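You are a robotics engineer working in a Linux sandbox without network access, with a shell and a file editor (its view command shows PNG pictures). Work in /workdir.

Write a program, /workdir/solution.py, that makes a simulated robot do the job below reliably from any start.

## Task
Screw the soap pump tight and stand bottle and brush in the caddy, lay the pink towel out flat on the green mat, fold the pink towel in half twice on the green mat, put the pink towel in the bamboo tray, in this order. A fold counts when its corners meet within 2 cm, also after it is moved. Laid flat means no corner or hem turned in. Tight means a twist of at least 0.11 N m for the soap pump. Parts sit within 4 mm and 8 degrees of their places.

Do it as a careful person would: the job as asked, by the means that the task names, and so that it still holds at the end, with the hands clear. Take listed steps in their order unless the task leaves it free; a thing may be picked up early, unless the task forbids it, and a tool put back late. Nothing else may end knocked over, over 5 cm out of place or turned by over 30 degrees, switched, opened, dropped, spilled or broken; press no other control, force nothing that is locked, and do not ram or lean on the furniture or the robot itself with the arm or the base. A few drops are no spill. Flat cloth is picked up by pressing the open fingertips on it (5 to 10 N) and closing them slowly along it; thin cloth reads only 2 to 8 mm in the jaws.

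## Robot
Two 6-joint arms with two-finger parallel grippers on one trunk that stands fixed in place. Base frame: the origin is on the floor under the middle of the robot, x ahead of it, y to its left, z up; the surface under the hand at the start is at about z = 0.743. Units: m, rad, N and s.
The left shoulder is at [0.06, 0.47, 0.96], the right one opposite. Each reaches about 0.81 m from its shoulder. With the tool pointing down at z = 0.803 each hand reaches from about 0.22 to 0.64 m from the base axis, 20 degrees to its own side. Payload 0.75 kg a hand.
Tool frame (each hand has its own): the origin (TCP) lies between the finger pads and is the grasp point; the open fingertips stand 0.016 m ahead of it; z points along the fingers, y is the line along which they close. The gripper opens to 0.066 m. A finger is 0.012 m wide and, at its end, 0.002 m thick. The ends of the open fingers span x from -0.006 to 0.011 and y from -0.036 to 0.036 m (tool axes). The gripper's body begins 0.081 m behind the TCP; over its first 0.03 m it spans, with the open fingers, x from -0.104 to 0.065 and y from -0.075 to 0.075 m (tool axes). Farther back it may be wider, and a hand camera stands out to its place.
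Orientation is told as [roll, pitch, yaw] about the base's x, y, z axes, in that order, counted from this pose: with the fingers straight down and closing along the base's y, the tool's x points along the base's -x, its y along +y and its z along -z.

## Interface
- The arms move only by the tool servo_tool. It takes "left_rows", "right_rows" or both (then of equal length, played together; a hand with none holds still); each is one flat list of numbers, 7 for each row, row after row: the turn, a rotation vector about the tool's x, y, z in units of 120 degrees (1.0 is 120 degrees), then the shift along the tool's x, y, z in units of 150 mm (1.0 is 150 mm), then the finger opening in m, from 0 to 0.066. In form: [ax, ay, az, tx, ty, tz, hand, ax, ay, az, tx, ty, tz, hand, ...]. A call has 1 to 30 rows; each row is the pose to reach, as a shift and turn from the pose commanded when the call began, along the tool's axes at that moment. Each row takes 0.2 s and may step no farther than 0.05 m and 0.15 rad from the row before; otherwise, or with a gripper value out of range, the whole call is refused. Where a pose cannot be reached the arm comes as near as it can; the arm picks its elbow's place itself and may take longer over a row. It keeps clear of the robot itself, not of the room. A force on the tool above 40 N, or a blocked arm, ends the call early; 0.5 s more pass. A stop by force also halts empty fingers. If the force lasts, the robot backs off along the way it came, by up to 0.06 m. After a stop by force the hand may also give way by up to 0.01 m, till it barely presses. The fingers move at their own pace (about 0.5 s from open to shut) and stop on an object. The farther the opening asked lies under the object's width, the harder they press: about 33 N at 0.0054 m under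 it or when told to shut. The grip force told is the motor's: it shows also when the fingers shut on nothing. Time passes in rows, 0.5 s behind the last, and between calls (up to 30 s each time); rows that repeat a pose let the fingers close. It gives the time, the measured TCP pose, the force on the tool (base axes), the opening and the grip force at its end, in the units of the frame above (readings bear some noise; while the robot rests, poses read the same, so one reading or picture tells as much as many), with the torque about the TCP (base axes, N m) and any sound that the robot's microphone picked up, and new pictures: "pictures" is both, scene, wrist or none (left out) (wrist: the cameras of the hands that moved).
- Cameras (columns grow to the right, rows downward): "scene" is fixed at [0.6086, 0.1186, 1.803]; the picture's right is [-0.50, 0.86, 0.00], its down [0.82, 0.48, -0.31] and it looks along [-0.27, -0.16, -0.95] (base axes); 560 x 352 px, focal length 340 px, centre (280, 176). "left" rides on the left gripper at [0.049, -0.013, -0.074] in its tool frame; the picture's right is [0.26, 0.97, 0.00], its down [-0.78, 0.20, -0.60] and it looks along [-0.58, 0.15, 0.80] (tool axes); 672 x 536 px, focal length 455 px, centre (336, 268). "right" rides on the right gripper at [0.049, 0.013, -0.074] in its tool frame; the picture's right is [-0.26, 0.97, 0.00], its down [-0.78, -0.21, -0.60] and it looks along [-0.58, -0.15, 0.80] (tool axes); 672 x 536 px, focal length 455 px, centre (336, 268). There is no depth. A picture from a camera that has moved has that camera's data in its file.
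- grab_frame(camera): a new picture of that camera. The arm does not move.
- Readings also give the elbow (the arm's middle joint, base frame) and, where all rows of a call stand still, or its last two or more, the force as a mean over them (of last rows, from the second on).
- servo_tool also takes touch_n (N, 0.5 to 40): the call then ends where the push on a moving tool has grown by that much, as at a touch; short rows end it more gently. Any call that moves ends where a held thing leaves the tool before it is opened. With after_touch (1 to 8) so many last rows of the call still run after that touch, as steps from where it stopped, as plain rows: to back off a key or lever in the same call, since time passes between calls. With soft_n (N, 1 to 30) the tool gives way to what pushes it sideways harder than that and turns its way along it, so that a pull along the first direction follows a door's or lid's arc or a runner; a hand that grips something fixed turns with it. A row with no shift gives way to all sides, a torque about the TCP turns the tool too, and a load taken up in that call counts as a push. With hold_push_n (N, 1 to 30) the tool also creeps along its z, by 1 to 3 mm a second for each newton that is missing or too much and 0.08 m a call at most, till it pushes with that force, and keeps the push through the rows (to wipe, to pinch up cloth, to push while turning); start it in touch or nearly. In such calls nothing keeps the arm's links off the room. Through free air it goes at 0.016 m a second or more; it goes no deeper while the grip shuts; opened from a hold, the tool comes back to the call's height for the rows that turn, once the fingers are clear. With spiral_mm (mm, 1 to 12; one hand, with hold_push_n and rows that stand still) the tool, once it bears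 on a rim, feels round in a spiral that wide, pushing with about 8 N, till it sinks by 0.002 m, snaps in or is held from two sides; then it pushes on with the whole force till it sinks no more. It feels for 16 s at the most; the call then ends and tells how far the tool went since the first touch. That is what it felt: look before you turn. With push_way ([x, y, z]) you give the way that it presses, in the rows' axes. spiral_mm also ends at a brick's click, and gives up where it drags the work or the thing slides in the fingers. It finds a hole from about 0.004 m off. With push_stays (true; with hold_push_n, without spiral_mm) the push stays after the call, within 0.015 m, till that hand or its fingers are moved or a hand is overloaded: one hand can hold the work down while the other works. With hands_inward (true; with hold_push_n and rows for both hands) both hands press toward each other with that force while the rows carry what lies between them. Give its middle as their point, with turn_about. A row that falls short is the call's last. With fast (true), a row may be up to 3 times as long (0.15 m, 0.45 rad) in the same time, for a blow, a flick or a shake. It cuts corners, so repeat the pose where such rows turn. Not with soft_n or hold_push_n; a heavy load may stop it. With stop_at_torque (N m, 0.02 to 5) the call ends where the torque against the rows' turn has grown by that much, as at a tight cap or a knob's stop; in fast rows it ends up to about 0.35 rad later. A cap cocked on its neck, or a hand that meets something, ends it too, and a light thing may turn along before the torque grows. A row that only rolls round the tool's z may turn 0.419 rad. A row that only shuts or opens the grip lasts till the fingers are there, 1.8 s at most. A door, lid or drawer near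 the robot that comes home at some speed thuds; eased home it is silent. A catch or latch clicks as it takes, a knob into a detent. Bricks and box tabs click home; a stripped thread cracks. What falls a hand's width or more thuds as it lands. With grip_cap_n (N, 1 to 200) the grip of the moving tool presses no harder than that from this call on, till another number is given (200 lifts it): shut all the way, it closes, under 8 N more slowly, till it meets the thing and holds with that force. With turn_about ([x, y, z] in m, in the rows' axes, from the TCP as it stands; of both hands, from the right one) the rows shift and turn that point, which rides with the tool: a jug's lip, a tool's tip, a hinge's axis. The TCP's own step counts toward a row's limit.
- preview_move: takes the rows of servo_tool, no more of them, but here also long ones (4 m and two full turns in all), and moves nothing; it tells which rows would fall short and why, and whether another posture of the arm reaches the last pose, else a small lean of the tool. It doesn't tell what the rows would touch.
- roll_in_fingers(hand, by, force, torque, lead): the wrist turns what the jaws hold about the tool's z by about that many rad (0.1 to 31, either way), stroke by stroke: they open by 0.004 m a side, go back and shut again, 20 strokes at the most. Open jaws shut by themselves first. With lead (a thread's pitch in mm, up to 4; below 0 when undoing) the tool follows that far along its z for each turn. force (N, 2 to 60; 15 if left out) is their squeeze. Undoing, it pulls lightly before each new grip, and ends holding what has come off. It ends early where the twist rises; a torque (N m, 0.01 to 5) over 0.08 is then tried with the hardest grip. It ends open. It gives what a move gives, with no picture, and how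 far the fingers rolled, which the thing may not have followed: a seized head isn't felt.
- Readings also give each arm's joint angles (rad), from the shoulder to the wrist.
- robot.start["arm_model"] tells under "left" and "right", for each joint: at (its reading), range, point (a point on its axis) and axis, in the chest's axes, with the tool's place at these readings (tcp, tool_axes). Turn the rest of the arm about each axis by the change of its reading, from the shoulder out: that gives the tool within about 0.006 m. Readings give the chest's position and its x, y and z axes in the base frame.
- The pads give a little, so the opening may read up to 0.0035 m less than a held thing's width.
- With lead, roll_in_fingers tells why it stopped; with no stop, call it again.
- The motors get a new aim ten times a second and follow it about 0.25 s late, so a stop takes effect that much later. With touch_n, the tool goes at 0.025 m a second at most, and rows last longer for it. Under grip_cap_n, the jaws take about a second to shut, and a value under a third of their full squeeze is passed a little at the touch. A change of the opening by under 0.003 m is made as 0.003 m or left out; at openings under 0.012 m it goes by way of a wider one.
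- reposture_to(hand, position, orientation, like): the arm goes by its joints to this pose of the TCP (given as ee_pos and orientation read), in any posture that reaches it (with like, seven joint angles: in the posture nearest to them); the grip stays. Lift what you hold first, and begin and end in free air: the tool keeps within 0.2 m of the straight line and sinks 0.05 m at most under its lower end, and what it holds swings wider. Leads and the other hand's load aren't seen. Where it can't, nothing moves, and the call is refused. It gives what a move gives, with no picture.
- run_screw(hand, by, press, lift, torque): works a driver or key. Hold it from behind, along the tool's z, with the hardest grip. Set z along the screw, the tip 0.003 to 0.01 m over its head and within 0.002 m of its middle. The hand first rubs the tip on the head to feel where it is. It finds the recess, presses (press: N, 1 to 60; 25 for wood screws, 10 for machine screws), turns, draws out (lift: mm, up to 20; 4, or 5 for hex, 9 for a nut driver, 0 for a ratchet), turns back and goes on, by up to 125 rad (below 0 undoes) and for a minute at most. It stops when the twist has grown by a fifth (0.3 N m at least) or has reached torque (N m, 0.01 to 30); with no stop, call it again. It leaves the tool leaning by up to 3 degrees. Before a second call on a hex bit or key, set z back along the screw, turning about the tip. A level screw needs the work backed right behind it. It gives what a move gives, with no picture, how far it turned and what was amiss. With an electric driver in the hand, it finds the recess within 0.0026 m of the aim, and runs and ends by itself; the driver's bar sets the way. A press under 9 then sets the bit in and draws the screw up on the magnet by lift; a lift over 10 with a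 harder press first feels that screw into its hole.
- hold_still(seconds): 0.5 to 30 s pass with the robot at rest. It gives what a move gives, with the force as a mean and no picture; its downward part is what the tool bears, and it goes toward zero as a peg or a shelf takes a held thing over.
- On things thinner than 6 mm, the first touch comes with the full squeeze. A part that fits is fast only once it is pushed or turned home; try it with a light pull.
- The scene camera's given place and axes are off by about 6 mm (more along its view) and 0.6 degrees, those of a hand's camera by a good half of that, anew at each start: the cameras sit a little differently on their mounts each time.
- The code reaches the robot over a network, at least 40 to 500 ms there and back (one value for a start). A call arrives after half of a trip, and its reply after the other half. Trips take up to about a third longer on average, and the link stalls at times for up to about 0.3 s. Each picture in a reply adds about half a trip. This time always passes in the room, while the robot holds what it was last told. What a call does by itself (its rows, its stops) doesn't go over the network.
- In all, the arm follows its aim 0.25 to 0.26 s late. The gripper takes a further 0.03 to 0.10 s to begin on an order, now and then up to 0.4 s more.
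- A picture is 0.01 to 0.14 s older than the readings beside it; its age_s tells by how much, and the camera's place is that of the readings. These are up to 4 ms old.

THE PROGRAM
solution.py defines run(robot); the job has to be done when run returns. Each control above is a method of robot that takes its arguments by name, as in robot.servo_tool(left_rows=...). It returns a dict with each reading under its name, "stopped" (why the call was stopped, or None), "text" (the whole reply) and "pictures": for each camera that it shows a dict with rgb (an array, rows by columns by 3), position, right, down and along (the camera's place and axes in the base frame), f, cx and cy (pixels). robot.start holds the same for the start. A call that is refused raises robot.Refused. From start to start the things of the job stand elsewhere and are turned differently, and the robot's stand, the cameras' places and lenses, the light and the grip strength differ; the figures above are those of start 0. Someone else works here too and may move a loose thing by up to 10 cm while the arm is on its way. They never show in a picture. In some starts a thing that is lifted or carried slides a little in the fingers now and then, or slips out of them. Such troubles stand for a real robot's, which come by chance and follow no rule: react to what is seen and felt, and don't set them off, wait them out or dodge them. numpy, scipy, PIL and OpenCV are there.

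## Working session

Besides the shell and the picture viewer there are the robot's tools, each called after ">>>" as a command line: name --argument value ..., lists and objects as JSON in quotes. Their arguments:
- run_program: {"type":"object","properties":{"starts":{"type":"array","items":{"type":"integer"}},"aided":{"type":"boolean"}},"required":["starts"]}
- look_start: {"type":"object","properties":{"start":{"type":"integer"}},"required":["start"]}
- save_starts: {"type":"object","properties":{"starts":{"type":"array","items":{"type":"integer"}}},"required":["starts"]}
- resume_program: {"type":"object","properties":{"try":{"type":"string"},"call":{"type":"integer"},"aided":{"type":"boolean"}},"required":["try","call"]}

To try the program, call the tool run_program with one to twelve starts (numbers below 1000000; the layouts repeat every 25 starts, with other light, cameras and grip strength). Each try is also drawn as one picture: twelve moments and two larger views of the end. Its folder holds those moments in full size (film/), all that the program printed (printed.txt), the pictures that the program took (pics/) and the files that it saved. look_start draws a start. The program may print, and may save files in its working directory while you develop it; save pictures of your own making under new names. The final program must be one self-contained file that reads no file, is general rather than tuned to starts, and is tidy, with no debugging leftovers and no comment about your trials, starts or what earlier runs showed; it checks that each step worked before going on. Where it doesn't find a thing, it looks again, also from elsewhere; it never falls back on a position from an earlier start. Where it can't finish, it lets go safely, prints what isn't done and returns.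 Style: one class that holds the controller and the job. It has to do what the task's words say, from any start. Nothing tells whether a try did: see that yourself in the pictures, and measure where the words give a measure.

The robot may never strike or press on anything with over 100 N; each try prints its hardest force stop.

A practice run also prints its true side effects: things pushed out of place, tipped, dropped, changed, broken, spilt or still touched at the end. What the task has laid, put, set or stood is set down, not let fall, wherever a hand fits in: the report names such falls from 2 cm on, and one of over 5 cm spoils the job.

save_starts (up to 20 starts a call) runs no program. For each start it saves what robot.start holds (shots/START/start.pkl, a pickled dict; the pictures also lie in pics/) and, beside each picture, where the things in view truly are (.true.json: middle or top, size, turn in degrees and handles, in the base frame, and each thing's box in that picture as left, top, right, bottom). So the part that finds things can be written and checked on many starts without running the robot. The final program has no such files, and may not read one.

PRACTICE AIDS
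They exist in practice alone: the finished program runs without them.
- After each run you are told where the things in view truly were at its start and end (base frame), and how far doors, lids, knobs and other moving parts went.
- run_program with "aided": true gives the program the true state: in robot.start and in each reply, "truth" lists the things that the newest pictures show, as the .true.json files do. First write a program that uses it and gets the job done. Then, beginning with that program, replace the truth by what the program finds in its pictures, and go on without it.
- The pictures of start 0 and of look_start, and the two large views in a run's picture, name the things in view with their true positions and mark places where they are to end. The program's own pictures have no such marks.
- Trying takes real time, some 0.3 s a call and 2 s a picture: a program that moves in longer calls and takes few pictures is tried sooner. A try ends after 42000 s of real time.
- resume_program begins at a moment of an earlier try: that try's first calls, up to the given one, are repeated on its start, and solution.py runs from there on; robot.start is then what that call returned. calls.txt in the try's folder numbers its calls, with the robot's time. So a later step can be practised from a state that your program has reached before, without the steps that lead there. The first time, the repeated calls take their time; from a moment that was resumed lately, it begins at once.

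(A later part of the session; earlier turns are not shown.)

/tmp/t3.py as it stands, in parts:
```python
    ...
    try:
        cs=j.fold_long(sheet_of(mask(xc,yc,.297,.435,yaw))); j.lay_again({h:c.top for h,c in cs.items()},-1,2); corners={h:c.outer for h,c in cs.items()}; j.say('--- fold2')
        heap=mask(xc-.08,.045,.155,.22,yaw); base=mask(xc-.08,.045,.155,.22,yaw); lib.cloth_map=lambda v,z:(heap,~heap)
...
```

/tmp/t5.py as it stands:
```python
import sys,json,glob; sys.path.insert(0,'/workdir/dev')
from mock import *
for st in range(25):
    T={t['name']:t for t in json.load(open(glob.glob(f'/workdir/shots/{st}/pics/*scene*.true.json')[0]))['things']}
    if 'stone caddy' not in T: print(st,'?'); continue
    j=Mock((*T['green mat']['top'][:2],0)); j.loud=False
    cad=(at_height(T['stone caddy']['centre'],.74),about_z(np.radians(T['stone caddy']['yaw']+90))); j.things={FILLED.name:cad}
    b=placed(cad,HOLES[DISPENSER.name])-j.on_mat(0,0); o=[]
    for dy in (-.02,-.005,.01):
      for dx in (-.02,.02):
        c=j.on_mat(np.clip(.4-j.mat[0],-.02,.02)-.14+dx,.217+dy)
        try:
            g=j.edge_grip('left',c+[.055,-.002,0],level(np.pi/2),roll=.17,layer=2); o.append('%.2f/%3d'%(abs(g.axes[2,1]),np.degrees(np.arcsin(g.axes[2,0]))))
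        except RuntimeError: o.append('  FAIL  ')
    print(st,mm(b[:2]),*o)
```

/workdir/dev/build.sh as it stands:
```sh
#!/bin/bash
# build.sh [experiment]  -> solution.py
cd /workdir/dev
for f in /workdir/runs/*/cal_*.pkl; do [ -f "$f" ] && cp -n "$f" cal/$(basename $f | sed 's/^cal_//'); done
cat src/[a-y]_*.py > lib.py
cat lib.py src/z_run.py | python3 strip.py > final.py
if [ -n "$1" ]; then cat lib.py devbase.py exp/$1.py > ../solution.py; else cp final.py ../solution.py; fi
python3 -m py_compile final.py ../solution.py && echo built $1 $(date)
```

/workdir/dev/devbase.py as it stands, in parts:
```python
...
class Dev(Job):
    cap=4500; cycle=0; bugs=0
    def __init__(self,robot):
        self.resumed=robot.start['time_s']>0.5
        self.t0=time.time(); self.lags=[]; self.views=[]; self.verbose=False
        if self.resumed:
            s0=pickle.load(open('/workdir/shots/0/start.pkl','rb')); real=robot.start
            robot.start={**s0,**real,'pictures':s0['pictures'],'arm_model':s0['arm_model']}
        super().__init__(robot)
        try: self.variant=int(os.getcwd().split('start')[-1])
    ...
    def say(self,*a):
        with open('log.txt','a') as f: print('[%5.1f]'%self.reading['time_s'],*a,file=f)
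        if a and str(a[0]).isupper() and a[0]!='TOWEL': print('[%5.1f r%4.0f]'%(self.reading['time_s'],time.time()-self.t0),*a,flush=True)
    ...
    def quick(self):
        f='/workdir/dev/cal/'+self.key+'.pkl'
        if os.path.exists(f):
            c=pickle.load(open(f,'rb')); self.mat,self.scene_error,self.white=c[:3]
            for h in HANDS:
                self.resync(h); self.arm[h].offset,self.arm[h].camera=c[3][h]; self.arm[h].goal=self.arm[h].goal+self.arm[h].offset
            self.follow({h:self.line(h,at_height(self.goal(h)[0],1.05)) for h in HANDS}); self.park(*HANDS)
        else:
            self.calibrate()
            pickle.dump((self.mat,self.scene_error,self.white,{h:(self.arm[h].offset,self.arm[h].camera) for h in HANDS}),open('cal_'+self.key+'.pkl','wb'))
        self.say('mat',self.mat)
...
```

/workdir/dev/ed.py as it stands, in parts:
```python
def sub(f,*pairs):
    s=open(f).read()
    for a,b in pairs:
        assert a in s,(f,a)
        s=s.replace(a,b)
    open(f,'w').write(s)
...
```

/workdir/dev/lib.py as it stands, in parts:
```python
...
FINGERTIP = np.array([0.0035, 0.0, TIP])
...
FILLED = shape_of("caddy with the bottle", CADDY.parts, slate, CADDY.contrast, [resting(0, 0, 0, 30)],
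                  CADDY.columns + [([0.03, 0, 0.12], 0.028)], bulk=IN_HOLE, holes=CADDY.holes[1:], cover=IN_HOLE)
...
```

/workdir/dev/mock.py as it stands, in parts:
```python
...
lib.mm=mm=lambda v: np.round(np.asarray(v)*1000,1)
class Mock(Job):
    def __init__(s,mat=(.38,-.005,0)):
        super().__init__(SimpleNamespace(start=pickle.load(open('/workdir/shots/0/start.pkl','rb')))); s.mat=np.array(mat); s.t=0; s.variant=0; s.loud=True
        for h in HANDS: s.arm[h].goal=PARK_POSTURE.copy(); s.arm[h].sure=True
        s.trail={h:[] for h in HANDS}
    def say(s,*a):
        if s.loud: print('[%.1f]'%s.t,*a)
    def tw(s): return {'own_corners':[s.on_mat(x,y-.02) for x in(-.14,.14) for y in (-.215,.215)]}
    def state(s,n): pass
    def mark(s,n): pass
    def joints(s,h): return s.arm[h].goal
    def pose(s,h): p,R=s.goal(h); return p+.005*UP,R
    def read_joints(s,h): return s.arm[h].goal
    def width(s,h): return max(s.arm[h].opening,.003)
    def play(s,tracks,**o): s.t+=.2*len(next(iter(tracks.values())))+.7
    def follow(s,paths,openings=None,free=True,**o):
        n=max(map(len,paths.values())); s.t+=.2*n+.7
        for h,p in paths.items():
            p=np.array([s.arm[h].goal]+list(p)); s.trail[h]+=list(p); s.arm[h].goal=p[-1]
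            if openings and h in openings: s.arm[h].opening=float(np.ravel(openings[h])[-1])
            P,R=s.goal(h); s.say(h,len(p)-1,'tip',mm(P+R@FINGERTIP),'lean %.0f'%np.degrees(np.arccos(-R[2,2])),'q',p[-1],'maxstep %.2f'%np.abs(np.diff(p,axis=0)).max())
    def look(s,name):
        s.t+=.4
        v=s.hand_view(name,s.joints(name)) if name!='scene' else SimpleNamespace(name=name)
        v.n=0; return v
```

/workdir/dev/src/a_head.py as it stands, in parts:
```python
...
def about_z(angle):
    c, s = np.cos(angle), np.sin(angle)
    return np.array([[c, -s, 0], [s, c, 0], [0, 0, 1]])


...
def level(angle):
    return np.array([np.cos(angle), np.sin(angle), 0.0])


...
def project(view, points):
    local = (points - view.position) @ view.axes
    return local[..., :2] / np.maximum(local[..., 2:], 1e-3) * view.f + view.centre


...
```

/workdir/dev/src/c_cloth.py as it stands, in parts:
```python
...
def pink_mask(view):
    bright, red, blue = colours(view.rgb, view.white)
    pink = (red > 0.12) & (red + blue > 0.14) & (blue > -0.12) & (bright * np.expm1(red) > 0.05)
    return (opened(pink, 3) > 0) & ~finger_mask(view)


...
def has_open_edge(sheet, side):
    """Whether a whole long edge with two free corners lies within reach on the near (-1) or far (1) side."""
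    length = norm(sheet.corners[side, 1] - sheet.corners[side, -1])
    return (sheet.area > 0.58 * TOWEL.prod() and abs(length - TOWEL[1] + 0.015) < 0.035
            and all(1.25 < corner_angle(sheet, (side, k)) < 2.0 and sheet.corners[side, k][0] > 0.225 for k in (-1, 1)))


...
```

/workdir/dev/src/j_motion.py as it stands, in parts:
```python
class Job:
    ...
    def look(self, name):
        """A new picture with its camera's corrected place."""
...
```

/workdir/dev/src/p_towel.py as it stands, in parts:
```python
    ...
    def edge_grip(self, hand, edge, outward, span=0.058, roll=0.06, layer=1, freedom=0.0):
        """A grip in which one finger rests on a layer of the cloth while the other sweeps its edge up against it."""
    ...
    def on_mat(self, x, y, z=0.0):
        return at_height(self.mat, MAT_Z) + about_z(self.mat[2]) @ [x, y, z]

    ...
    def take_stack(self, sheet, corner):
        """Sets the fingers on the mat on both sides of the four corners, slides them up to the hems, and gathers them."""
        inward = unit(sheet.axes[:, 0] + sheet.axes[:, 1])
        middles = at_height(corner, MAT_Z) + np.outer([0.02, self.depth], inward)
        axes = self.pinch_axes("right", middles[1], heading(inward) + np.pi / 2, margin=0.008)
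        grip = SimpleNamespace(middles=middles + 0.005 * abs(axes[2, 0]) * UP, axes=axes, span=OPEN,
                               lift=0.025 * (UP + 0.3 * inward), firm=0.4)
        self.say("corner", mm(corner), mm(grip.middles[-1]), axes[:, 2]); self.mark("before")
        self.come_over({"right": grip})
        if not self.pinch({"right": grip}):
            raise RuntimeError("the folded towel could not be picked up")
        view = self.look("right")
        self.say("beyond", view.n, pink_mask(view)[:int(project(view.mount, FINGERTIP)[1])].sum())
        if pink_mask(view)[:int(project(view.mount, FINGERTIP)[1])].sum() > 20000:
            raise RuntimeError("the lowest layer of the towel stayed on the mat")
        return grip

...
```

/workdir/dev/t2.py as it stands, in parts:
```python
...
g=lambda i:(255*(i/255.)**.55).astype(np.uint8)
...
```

```bash
cd /workdir/dev; sed -i 's/^    cap=4500; cycle=0; bugs=0/    cap=4500; cycle=0; bugs=0; depth=.036/' devbase.py; sed -i 's/^class Mock(Job):/class Mock(Job):\n    depth=.036/' mock.py; ./build.sh all2; cat > /tmp/t6.py <<'E'
import sys; sys.path.insert(0,'/workdir/dev')
from mock import *
j=Mock((.38,-.005,0)); j.loud=False; j.things={FILLED.name:(j.on_mat(-.08,.315,0.0),about_z(1))}
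for x in np.arange(.19,.26,.01):
    s=''
    for h,y in (('right',-.26),('right',-.22),('right',-.18),('left',.14),('left',.18),('left',.21)):
        try: g=j.edge_grip(h,np.array([x,y,.743]),-level(0)); s+=' %3.0f'%np.degrees(np.arccos(-g.axes[2,2]))
        except RuntimeError: s+='   -'
    print('%.2f'%x,s)
E
python3 /tmp/t6.py
sed -i 's/cs=j.fold_long(sheet_of(mask(xc,yc,.297,.435,yaw))); j.lay_again({h:c.top for h,c in cs.items()},-1,2); corners={h:c.outer for h,c in cs.items()};/sh=sheet_of(mask(xc,yc,.297,.435,yaw)); j.lay_again(sh,-1); j.lay_again(sh,1); corners=j.fold_long(sh);/; s/^Mock.side_looks.*/lib.pink_mask=lambda v:np.zeros((536,672),bool); lib.creased_share=lambda *a:0/' /tmp/t3.py; python3 /tmp/t3.py 99; python3 /tmp/t4.py | grep -v " ok "; python3 /tmp/t5.py | tail -5
```

```text
built all2 Fri Jan 1 09:53:27 UTC 2027
0.19    -   -   -   -   -   -
0.20    -   -   -   -   -   -
0.21    0   0   0   0   0   0
0.22    0   0   0   0   0   0
0.23    0   0   0   0   0   0
0.24    0   0   0   0   0   0
0.25    3   3   3   3   3   3
0.26    3   3   3   3   3   3
8 brush FAIL there is no room to hold the brush ['set_upright', 'lay_outward', 'take', '<lambda>', 'waist_grip'] [] [0.306 0.257 0.759] [ 15.1 -63.   19. ]
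9 brush FAIL there is no room to hold the brush ['set_upright', 'lay_outward', 'take', '<lambda>', 'waist_grip'] [] [0.266 0.307 0.759] [-27.8 -55.1  19. ]
15 brush FAIL there is no room to hold the brush ['set_upright', 'lay_outward', 'take', '<lambda>', 'waist_grip'] [] [0.28  0.367 0.759] [-33.8  57.2  19. ]
16 brush FAIL there is no room to hold the brush ['set_upright', 'lay_outward', 'take', '<lambda>', 'waist_grip'] [] [0.3   0.372 0.759] [-6.7 64.9 19. ]
18 brush FAIL there is no room to hold the brush ['set_upright', 'lay_outward', 'take', '<lambda>', 'waist_grip'] [] [0.366 0.294 0.759] [ 20.7 -62.5  19. ]
20 brush FAIL there is no room to hold the brush ['set_upright', 'lay_outward', 'take', '<lambda>', 'waist_grip'] [] [0.281 0.25  0.759] [  2.6 -57.8  19. ]
22 brush FAIL there is no room to hold the brush ['set_upright', 'lay_outward', 'take', '<lambda>', 'waist_grip'] [] [0.241 0.412 0.759] [-88.1 -16.   19. ]
23 brush FAIL there is no room to hold the brush ['set_upright', 'lay_outward', 'take', '<lambda>', 'waist_grip'] [] [0.259 0.408 0.759] [-27.1  68.2  19. ]
8
20 [-72.  312.5] 0.17/-15 0.17/ 11 0.17/ -7 0.17/  7 0.00/  0 0.00/  0
21 [-50. 320.] 0.17/  0 0.17/  0 0.17/  3 0.17/ 19 0.08/  0 0.08/  0
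22 [-23.4 371.3] 0.17/  0 0.17/  0 0.17/  0 0.17/  0 0.17/  0 0.17/  0
23 [-64.2 341.9] 0.17/  0 0.17/  0 0.17/  0 0.17/  0 0.17/-15 0.17/ 15
24 [-42.  339.6] 0.17/  0 0.17/  0 0.17/  0 0.17/  0 0.17/-15 0.17/-23/workdir/dev/mock.py:27: RuntimeWarning: invalid value encountered in arccos
  P,R=s.goal(h); s.say(h,len(p)-1,'tip',mm(P+R@FINGERTIP),'lean %.0f'%np.degrees(np.arccos(-R[2,2])),'q',p[-1],'maxstep %.2f'%np.abs(np.diff(p,axis=0)).max())
Traceback (most recent call last):
  File "/tmp/t3.py", line 20, in <module>
    j.check_stowed=check; j.stow(c)
                          ~~~~~~^^^
  File "/workdir/dev/lib.py", line 2032, in stow
    grip = self.take_stack(sheet, corner)
  File "/workdir/dev/lib.py", line 2021, in take_stack
    self.say("beyond", view.n, pink_mask(view)[:int(project(view.mount, FINGERTIP)[1])].sum())
                                                            ^^^^^^^^^^
AttributeError: 'types.SimpleNamespace' object has no attribute 'mount'
/workdir/dev/mock.py:27: RuntimeWarning: invalid value encountered in arccos
  P,R=s.goal(h); s.say(h,len(p)-1,'tip',mm(P+R@FINGERTIP),'lean %.0f'%np.degrees(np.arccos(-R[2,2])),'q',p[-1],'maxstep %.2f'%np.abs(np.diff(p,axis=0)).max())
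```

```bash
cd /workdir/dev; python3 - <<'E'
from ed import *
sub('src/p_towel.py',('''        view = self.look("right")
        self.say("beyond", view.n, pink_mask(view)[:int(project(view.mount, FINGERTIP)[1])].sum())
        if pink_mask(view)[:int(project(view.mount, FINGERTIP)[1])].sum() > 20000:
''','''        beyond_fingers = pink_mask(self.look("right"))[:int(project(self.arm["right"].camera, FINGERTIP)[1])]
        self.say("beyond", beyond_fingers.sum())
        if beyond_fingers.sum() > 20000:
'''))
sub('src/c_cloth.py',('[0] > 0.225 for','[0] > 0.22 for'))
E
./build.sh all2; python3 /tmp/t3.py 99 2>&1 | grep -v "Warning\|P,R=s"; cat src/j_motion.py
```

```text
built all2 Fri Jan 1 09:53:50 UTC 2027
0 203 maxstep [np.float64(0.26), np.float64(0.28)]
1 139 maxstep [np.float64(0.24), np.float64(0.23)]
2 139 maxstep [np.float64(0.24), np.float64(0.25)]
3 142 maxstep [np.float64(0.21), np.float64(0.28)]
4 140 maxstep [np.float64(0.19), np.float64(0.24)]
5 141 maxstep [np.float64(0.24), np.float64(0.24)]
6 140 maxstep [np.float64(0.19), np.float64(0.26)]
7 140 maxstep [np.float64(0.21), np.float64(0.24)]
8 141 maxstep [np.float64(0.25), np.float64(0.23)]
9 141 maxstep [np.float64(0.24), np.float64(0.2)]
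10 141 maxstep [np.float64(0.25), np.float64(0.21)]
11 141 maxstep [np.float64(0.25), np.float64(0.21)]
class Job:
    """The controller of both arms, and the steps of the job."""

    def __init__(self, robot):
        self.robot = robot
        self.reading = robot.start
        self.arm = {hand: self.describe_arm(hand) for hand in HANDS}
        self.white = {}
        self.scene_error = np.zeros(6)
        self.mat = None
        self.things = {}
        self.held = None
        self.cargo = None
        self.retrying = False
        self.laid_by = -1
        self.steps_done = 0

    def describe_arm(self, hand):
        start, side = self.robot.start, SIDE[hand]
        links = arm_links(start["arm_model"][hand], np.array(start["chest position"]))
        joints = np.delete(start[hand + "_joint angles"], 2)
        right, along = unit(np.array([0.2558 * side, 0.9667, 0])), unit(np.array([-0.577, 0.1526 * side, 0.8024]))
        picture = start["pictures"][hand]
        camera = SimpleNamespace(position=np.array([0.0485, -0.013 * side, -0.074]),
                                 axes=np.c_[right, np.cross(along, right), along], f=picture["f"],
                                 centre=np.array([picture["cx"], picture["cy"]]) - 0.5)
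        return SimpleNamespace(links=links, camera=camera, offset=np.zeros(6), goal=joints, command=joints,
                               way=np.zeros(6), bias=np.zeros((2, 6)), sure=False, refused=[],
                               opening=start[hand + "_grip_width"])

    # ------------------------------------------------------------ where the arms are

    def read_joints(self, hand):
        """Joint angles as the motors tell them, refined by the more finely resolved pose reading."""
        rough = np.delete(self.reading[hand + "_joint angles"], 2)
        axes = Rotation.from_euler("xyz", self.reading[hand + "_orientation"]).as_matrix() @ DOWNWARD
        fine = inverse(self.arm[hand].links, np.array(self.reading[hand + "_ee_pos"]), axes, rough, -0.1)
        return fine if fine is not None and np.abs(fine - rough).max() < 0.006 else rough

    def joints(self, hand):
        return self.read_joints(hand) + self.arm[hand].offset

    def pose(self, hand):
        return forward(self.arm[hand].links, self.joints(hand))

    def goal(self, hand):
        return forward(self.arm[hand].links, self.arm[hand].goal)

    def width(self, hand):
        return self.reading[hand + "_grip_width"]

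    def solve(self, hand, position, axes, near=None, margin=0.11):
        arm = self.arm[hand]
        return inverse(arm.links, position, axes, arm.goal if near is None else near, margin)

    def posture(self, hand, position, axes):
        """The joint angles for a pose with the wrist bent the usual way."""
        joints = self.solve(hand, position, axes, PARK_POSTURE)
        if joints is None:
            raise RuntimeError(f"the {hand} hand cannot reach {np.round(position, 3)}")
        return joints

    def outward(self, hand, point):
        return heading(point - self.arm[hand].links.shoulder)

    def within_reach(self, hand, position, axes):
        links = self.arm[hand].links
        slack = links.upper + links.fore - norm(position - links.hand * axes[:, 2] - links.shoulder)
        return slack > 0.015 and self.solve(hand, position, axes) is not None

    # ------------------------------------------------------------ moving

    def line(self, hand, position, axes=None, step=0.035, start=None):
        """Joint angles along a straight line to a pose."""
        joints = self.arm[hand].goal if start is None else start
        origin, first = forward(self.arm[hand].links, joints)
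        swing = np.zeros(3) if axes is None else turn_of(axes @ first.T)
        count = 1 + int(max(norm(position - origin) / step, norm(swing) / (3.5 * step)))
        path = []
        for share in np.arange(1, count + 1) / count:
            joints = self.solve(hand, origin + share * (position - origin), turn(share * swing) @ first, joints, 0.06)
            if joints is None:
                raise RuntimeError(f"the {hand} hand cannot reach {np.round(position, 3)}")
            path.append(joints)
        return path

    def arc(self, hand, joints, step=0.04, start=None):
        """Joint angles along a straight line in joint space."""
        first = self.arm[hand].goal if start is None else start
        poses = [forward(self.arm[hand].links, first + share * (joints - first)) for share in np.linspace(0, 1, 9)]
        pace = max(max(norm(b[0] - a[0]) / step, norm(turn_of(b[1] @ a[1].T)) / (3.4 * step))
                   for a, b in zip(poses, poses[1:]))
        count = 1 + int(max(8 * pace, np.abs(joints - first).max() / 0.25))
        return list(first + np.arange(1, count + 1)[:, None] / count * (joints - first))

    def commands(self, hand, path):
        """The joint commands that make the sagging, sticking joints follow a path."""
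        arm = self.arm[hand]
        previous, way, result = self.joints(hand), arm.way, []
        for joints in path:
            way = np.clip(way + (joints - previous) / 0.004, -1, 1)
            sag, band = sag_and_friction(arm.links, joints)
            bias = arm.bias[0] * (1 - way) / 2 + arm.bias[1] * (1 + way) / 2
            result.append(np.clip(joints - arm.offset - sag + way * band - bias,
                                  arm.links.limits[:, 0] + 0.01, arm.links.limits[:, 1] - 0.01))
            previous = joints
        arm.way = way
        return result

    def follow(self, paths, openings=None, free=True, **options):
        """Plays joint paths of one or both hands together. Returns why the robot stopped, if it did."""
        count = max(len(path) for path in paths.values())
        tracks = {}
        for hand, path in paths.items():
            arm = self.arm[hand]
            path = list(path) + [path[-1]] * (count - len(path))
            wanted = np.broadcast_to((openings or {}).get(hand, arm.opening), count)
            tracks[hand] = np.c_[[arm.command] + self.commands(hand, path), np.r_[wanted[0], wanted]]
            arm.goal, arm.opening = path[-1], float(wanted[-1])
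        stopped = self.play(tracks, **options)
        for hand in paths:
            arm = self.arm[hand]
            if stopped == "out of reach":
                arm.refused.append(self.goal(hand))
            if stopped:
                arm.goal = self.joints(hand)
            elif free:
                error = np.clip(self.joints(hand) - arm.goal, -0.03, 0.03) * (np.abs(arm.way) == 1)
                arm.bias = np.clip(arm.bias + error * np.where([arm.way < 0, arm.way > 0], 1.0, 0.4), -0.05, 0.05)
        return stopped

    def play(self, tracks, turn_limit=0.145, **options):
        """Sends tracks of joint commands and openings, split into steps and calls that the robot accepts."""
        pieces = 1
        for hand, track in tracks.items():
            poses = [forward(self.arm[hand].links, row[:6]) for row in track]
            pieces = np.maximum(pieces, [1 + int(max(norm(b[0] - a[0]) / 0.048, norm(turn_of(b[1] @ a[1].T)) / turn_limit))
                                         for a, b in zip(poses, poses[1:])])
        times = np.concatenate([k + np.arange(1, n + 1) / n for k, n in enumerate(pieces)])
        for first in range(0, len(times), 30):
            sent, rows = {}, {}
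            for hand, track in tracks.items():
                arm = self.arm[hand]
                sent[hand] = np.array([np.interp(times[first:first + 30], np.arange(len(track)), column)
                                       for column in track.T]).T
                origin, frame = forward(arm.links, arm.command)
                rows[hand + "_rows"] = []
                for row in sent[hand]:
                    position, axes = forward(arm.links, row[:6])
                    rows[hand + "_rows"] += np.r_[turn_of(frame.T @ axes) / np.radians(120),
                                                  (position - origin) @ frame / 0.15, np.clip(row[6], 0, OPEN)].tolist()
            self.reading = self.robot.servo_tool(**rows, **options)
            stopped = self.reading["stopped"] or ("out of reach" if "out of reach" in self.reading["text"] else None)
            for hand in tracks:
                self.track_command(hand, sent[hand][:, :6], stopped)
            if stopped:
                return stopped
        return None

    def track_command(self, hand, sent, stopped):
        """Works out what the arm is now commanded to, also where a call ended early."""
        arm = self.arm[hand]
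        if not stopped:
            arm.command = sent[-1]
            return
        joints = self.read_joints(hand)
        neutral = joints - sag_and_friction(arm.links, joints)[0]
        track = np.vstack([arm.command, sent])
        dense = np.vstack([np.linspace(a, b, 20) for a, b in zip(track, track[1:])])
        arm.command = dense[np.argmin(norm((dense - neutral) * [1, 1, 1, 0.3, 0.3, 0.3]))]
        arm.way, arm.bias, arm.sure = np.zeros(6), arm.bias - arm.bias.mean(0), False

    def resync(self, hand):
        """In free air, makes the arm's command exactly what the controller takes it to be."""
        arm = self.arm[hand]
        position, axes = forward(arm.links, arm.command)
        try:
            self.reading = self.robot.reposture_to(
                hand=hand, position=position.tolist(), like=np.insert(arm.command, 2, 0).tolist(),
                orientation=Rotation.from_matrix(axes @ DOWNWARD).as_euler("xyz").tolist())
        except self.robot.Refused:
            return
        arm.bias, arm.sure = arm.bias - arm.bias.mean(0), True

    def move(self, hand, position, axes=None, opening=None, step=0.035, **options):
        return self.follow({hand: self.line(hand, position, axes, step)},
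                           None if opening is None else {hand: opening}, **options)

    def swing(self, hand, position, axes, opening=None):
        """Goes to a pose through free air by the shortest way of the joints."""
        joints = self.posture(hand, position, axes)
        for _ in range(2):
            stopped = self.follow({hand: self.arc(hand, joints)}, None if opening is None else {hand: opening})
            if self.arm[hand].sure:
                break
            self.resync(hand)
        return stopped

    def travel(self, hand, position, axes, opening=None):
        """Goes to a pose over the top of whatever stands on the table."""
        here, frame = self.goal(hand)
        if norm((position - here)[:2]) < 0.03 and norm(turn_of(axes @ frame.T)) < 0.3 and self.arm[hand].sure:
            return self.move(hand, position, axes, opening)
        if here[2] < SAFE_Z - 0.01:
            self.move(hand, self.pulled_in(hand, at_height(here, SAFE_Z), frame), step=0.045)
        self.swing(hand, self.pulled_in(hand, at_height(position, max(position[2], SAFE_Z)), axes), axes, opening)
        if position[2] < SAFE_Z:
            self.move(hand, position)

    def pulled_in(self, hand, position, axes):
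        """A position, brought nearer to the shoulder if it is out of reach."""
        for pull in np.arange(0, 0.15, 0.005):
            nearer = position - pull * level(self.outward(hand, position))
            if self.within_reach(hand, nearer, axes):
                return nearer
        return position

    def settle(self, hand, sideways=0.001, upright=0.003, tries=6):
        """Nudges the command until the tool really stands at its goal."""
        for _ in range(tries):
            error = self.pose(hand)[0] - self.goal(hand)[0]
            if norm(error[:2]) < sideways and abs(error[2]) < upright:
                return
            self.follow({hand: [self.arm[hand].goal]})

    def set_fingers(self, hand, opening, rows=3, **options):
        """Moves the fingers and leaves the arm's command as it is."""
        arm = self.arm[hand]
        arm.opening = opening
        self.play({hand: np.tile(np.r_[arm.command, opening], (rows + 1, 1))}, **options)
        return self.width(hand)

    def roll(self, hand, angle, pace=0.38, **options):
        """Turns only the last joint, clockwise as the hand sees it. Returns the angle turned, and any stop."""
        arm = self.arm[hand]
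        sense, before = arm.links.sense[5], self.read_joints(hand)[5]
        track = np.tile(np.r_[arm.command, arm.opening], (2 + int(abs(angle) / pace), 1))
        track[:, 5] += np.linspace(0, angle * sense, len(track))
        stopped = self.play({hand: track}, 0.41, **options)
        arm.goal = np.r_[arm.goal[:5], self.joints(hand)[5]]
        return (self.read_joints(hand)[5] - before) * sense, stopped

    def roll_room(self, hand):
        """How far the last joint can still be turned back (negative) and on."""
        arm = self.arm[hand]
        return np.sort((arm.links.limits[5] + [0.12, -0.12] - arm.command[5]) * arm.links.sense[5])

    def park(self, *hands):
        for _ in range(2):
            if not self.follow({hand: self.arc(hand, PARK_POSTURE) for hand in hands}):
                return
            for hand in hands:
                self.resync(hand)

    # ------------------------------------------------------------ cameras

    def hand_view(self, hand, joints):
        camera = self.arm[hand].camera
        position, axes = forward(self.arm[hand].links, joints)
        return SimpleNamespace(position=position + axes @ camera.position, axes=axes @ camera.axes,
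                               f=camera.f, centre=camera.centre, name=hand)

    def look(self, name):
        """A new picture with its camera's corrected place."""
        reply = self.robot.grab_frame(camera=name)
        self.reading = {**self.reading, **reply}
        picture = reply["pictures"][name]
        if name == "scene":
            view = SimpleNamespace(position=np.array(picture["position"]), f=picture["f"], name=name,
                                   axes=np.c_[picture["right"], picture["down"], picture["along"]],
                                   centre=np.array([picture["cx"], picture["cy"]]) - 0.5)
            view = shifted(view, self.scene_error)
        else:
            view = self.hand_view(name, self.joints(name))
            view.opening, view.mount = self.width(name), self.arm[name].camera
        view.rgb, view.white = picture["rgb"], self.white.get(name)
        return view

    def calibrate(self):
        """Finds the mat, the cameras' true places and the joints' zero errors from the mat's edges."""
        for hand in HANDS:
            self.resync(hand)
        self.follow({hand: self.line(hand, at_height(self.goal(hand)[0], 1.05)) for hand in HANDS},
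                    dict.fromkeys(HANDS, OPEN))
        shots = {hand: [] for hand in HANDS}
        for posture in SURVEY_POSTURES:
            self.follow({hand: self.arc(hand, posture) + [posture] for hand in HANDS})
            for hand in HANDS:
                rgb = self.look(hand).rgb
                shots[hand].append((self.read_joints(hand), rgb, *mat_border(rgb, 5)))
        self.park(*HANDS)
        scene = self.look("scene")
        border, table = mat_border(scene.rgb, 3)
        if len(border) < 30:
            raise RuntimeError("the green mat is not in view")
        self.white["scene"] = np.median(table, 0)
        for hand in HANDS:
            table = np.vstack([shot[3] for shot in shots[hand]])
            self.white[hand] = np.median(table, 0)
            mean = np.mean([shot[1][..., 1] for shot in shots[hand]], 0, dtype=np.float32)
            self.arm[hand].camera = fit_mount(self.arm[hand].camera, cv2.GaussianBlur(mean, (0, 0), 1))
        self.fit_arms(shots, scene, border)

    def fit_arms(self, shots, scene, border):
        flat = on_plane(scene, border, MAT_Z)[:, :2]
        middle, size, angle = cv2.minAreaRect(flat.astype(np.float32))
        first = np.r_[middle, wrap(np.radians(angle) + (size[0] > size[1]) * np.pi / 2, np.pi)]
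        cameras = {hand: self.arm[hand].camera for hand in HANDS}
        spread = np.r_[[0.05] * 3, [0.008] * 3, [0.01] * 3,
                       ([0.02, 0.008, 0.008, 0.03, 0.03, 0.04] + [0.0003] * 3 + [0.002] * 3) * 2]

        def misfit(x):
            mat = first + x[:3]
            parts = [x / spread * 3, border_misfit(shifted(scene, x[3:9]), border, mat)]
            for hand, own in zip(HANDS, x[9:].reshape(2, 12)):
                self.arm[hand].camera = shifted(cameras[hand], own[6:])
                parts += [border_misfit(self.hand_view(hand, joints + own[:6]), pixels[::2], mat)
                          for joints, _, pixels, _ in shots[hand]]
            return np.concatenate(parts)

        def robust(x, scale):
            values = misfit(x)
            seen = values[len(x):]
            return np.r_[values[:len(x)], np.sign(seen) * scale * np.sqrt(np.log1p((seen / scale) ** 2))]

        x = np.zeros(len(spread))
        for scale in (20, 5, 1.5):
            x = least_squares(robust, x, args=(scale,), x_scale=spread, max_nfev=12).x
        if np.median(np.abs(misfit(x))) > 1.5:
            raise RuntimeError("the cameras do not agree on where the mat is")
        self.mat, self.scene_error = first + x[:3], x[3:9]
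        for hand, own in zip(HANDS, x[9:].reshape(2, 12)):
            self.arm[hand].offset = own[:6]
            self.arm[hand].goal = self.arm[hand].goal + own[:6]
```

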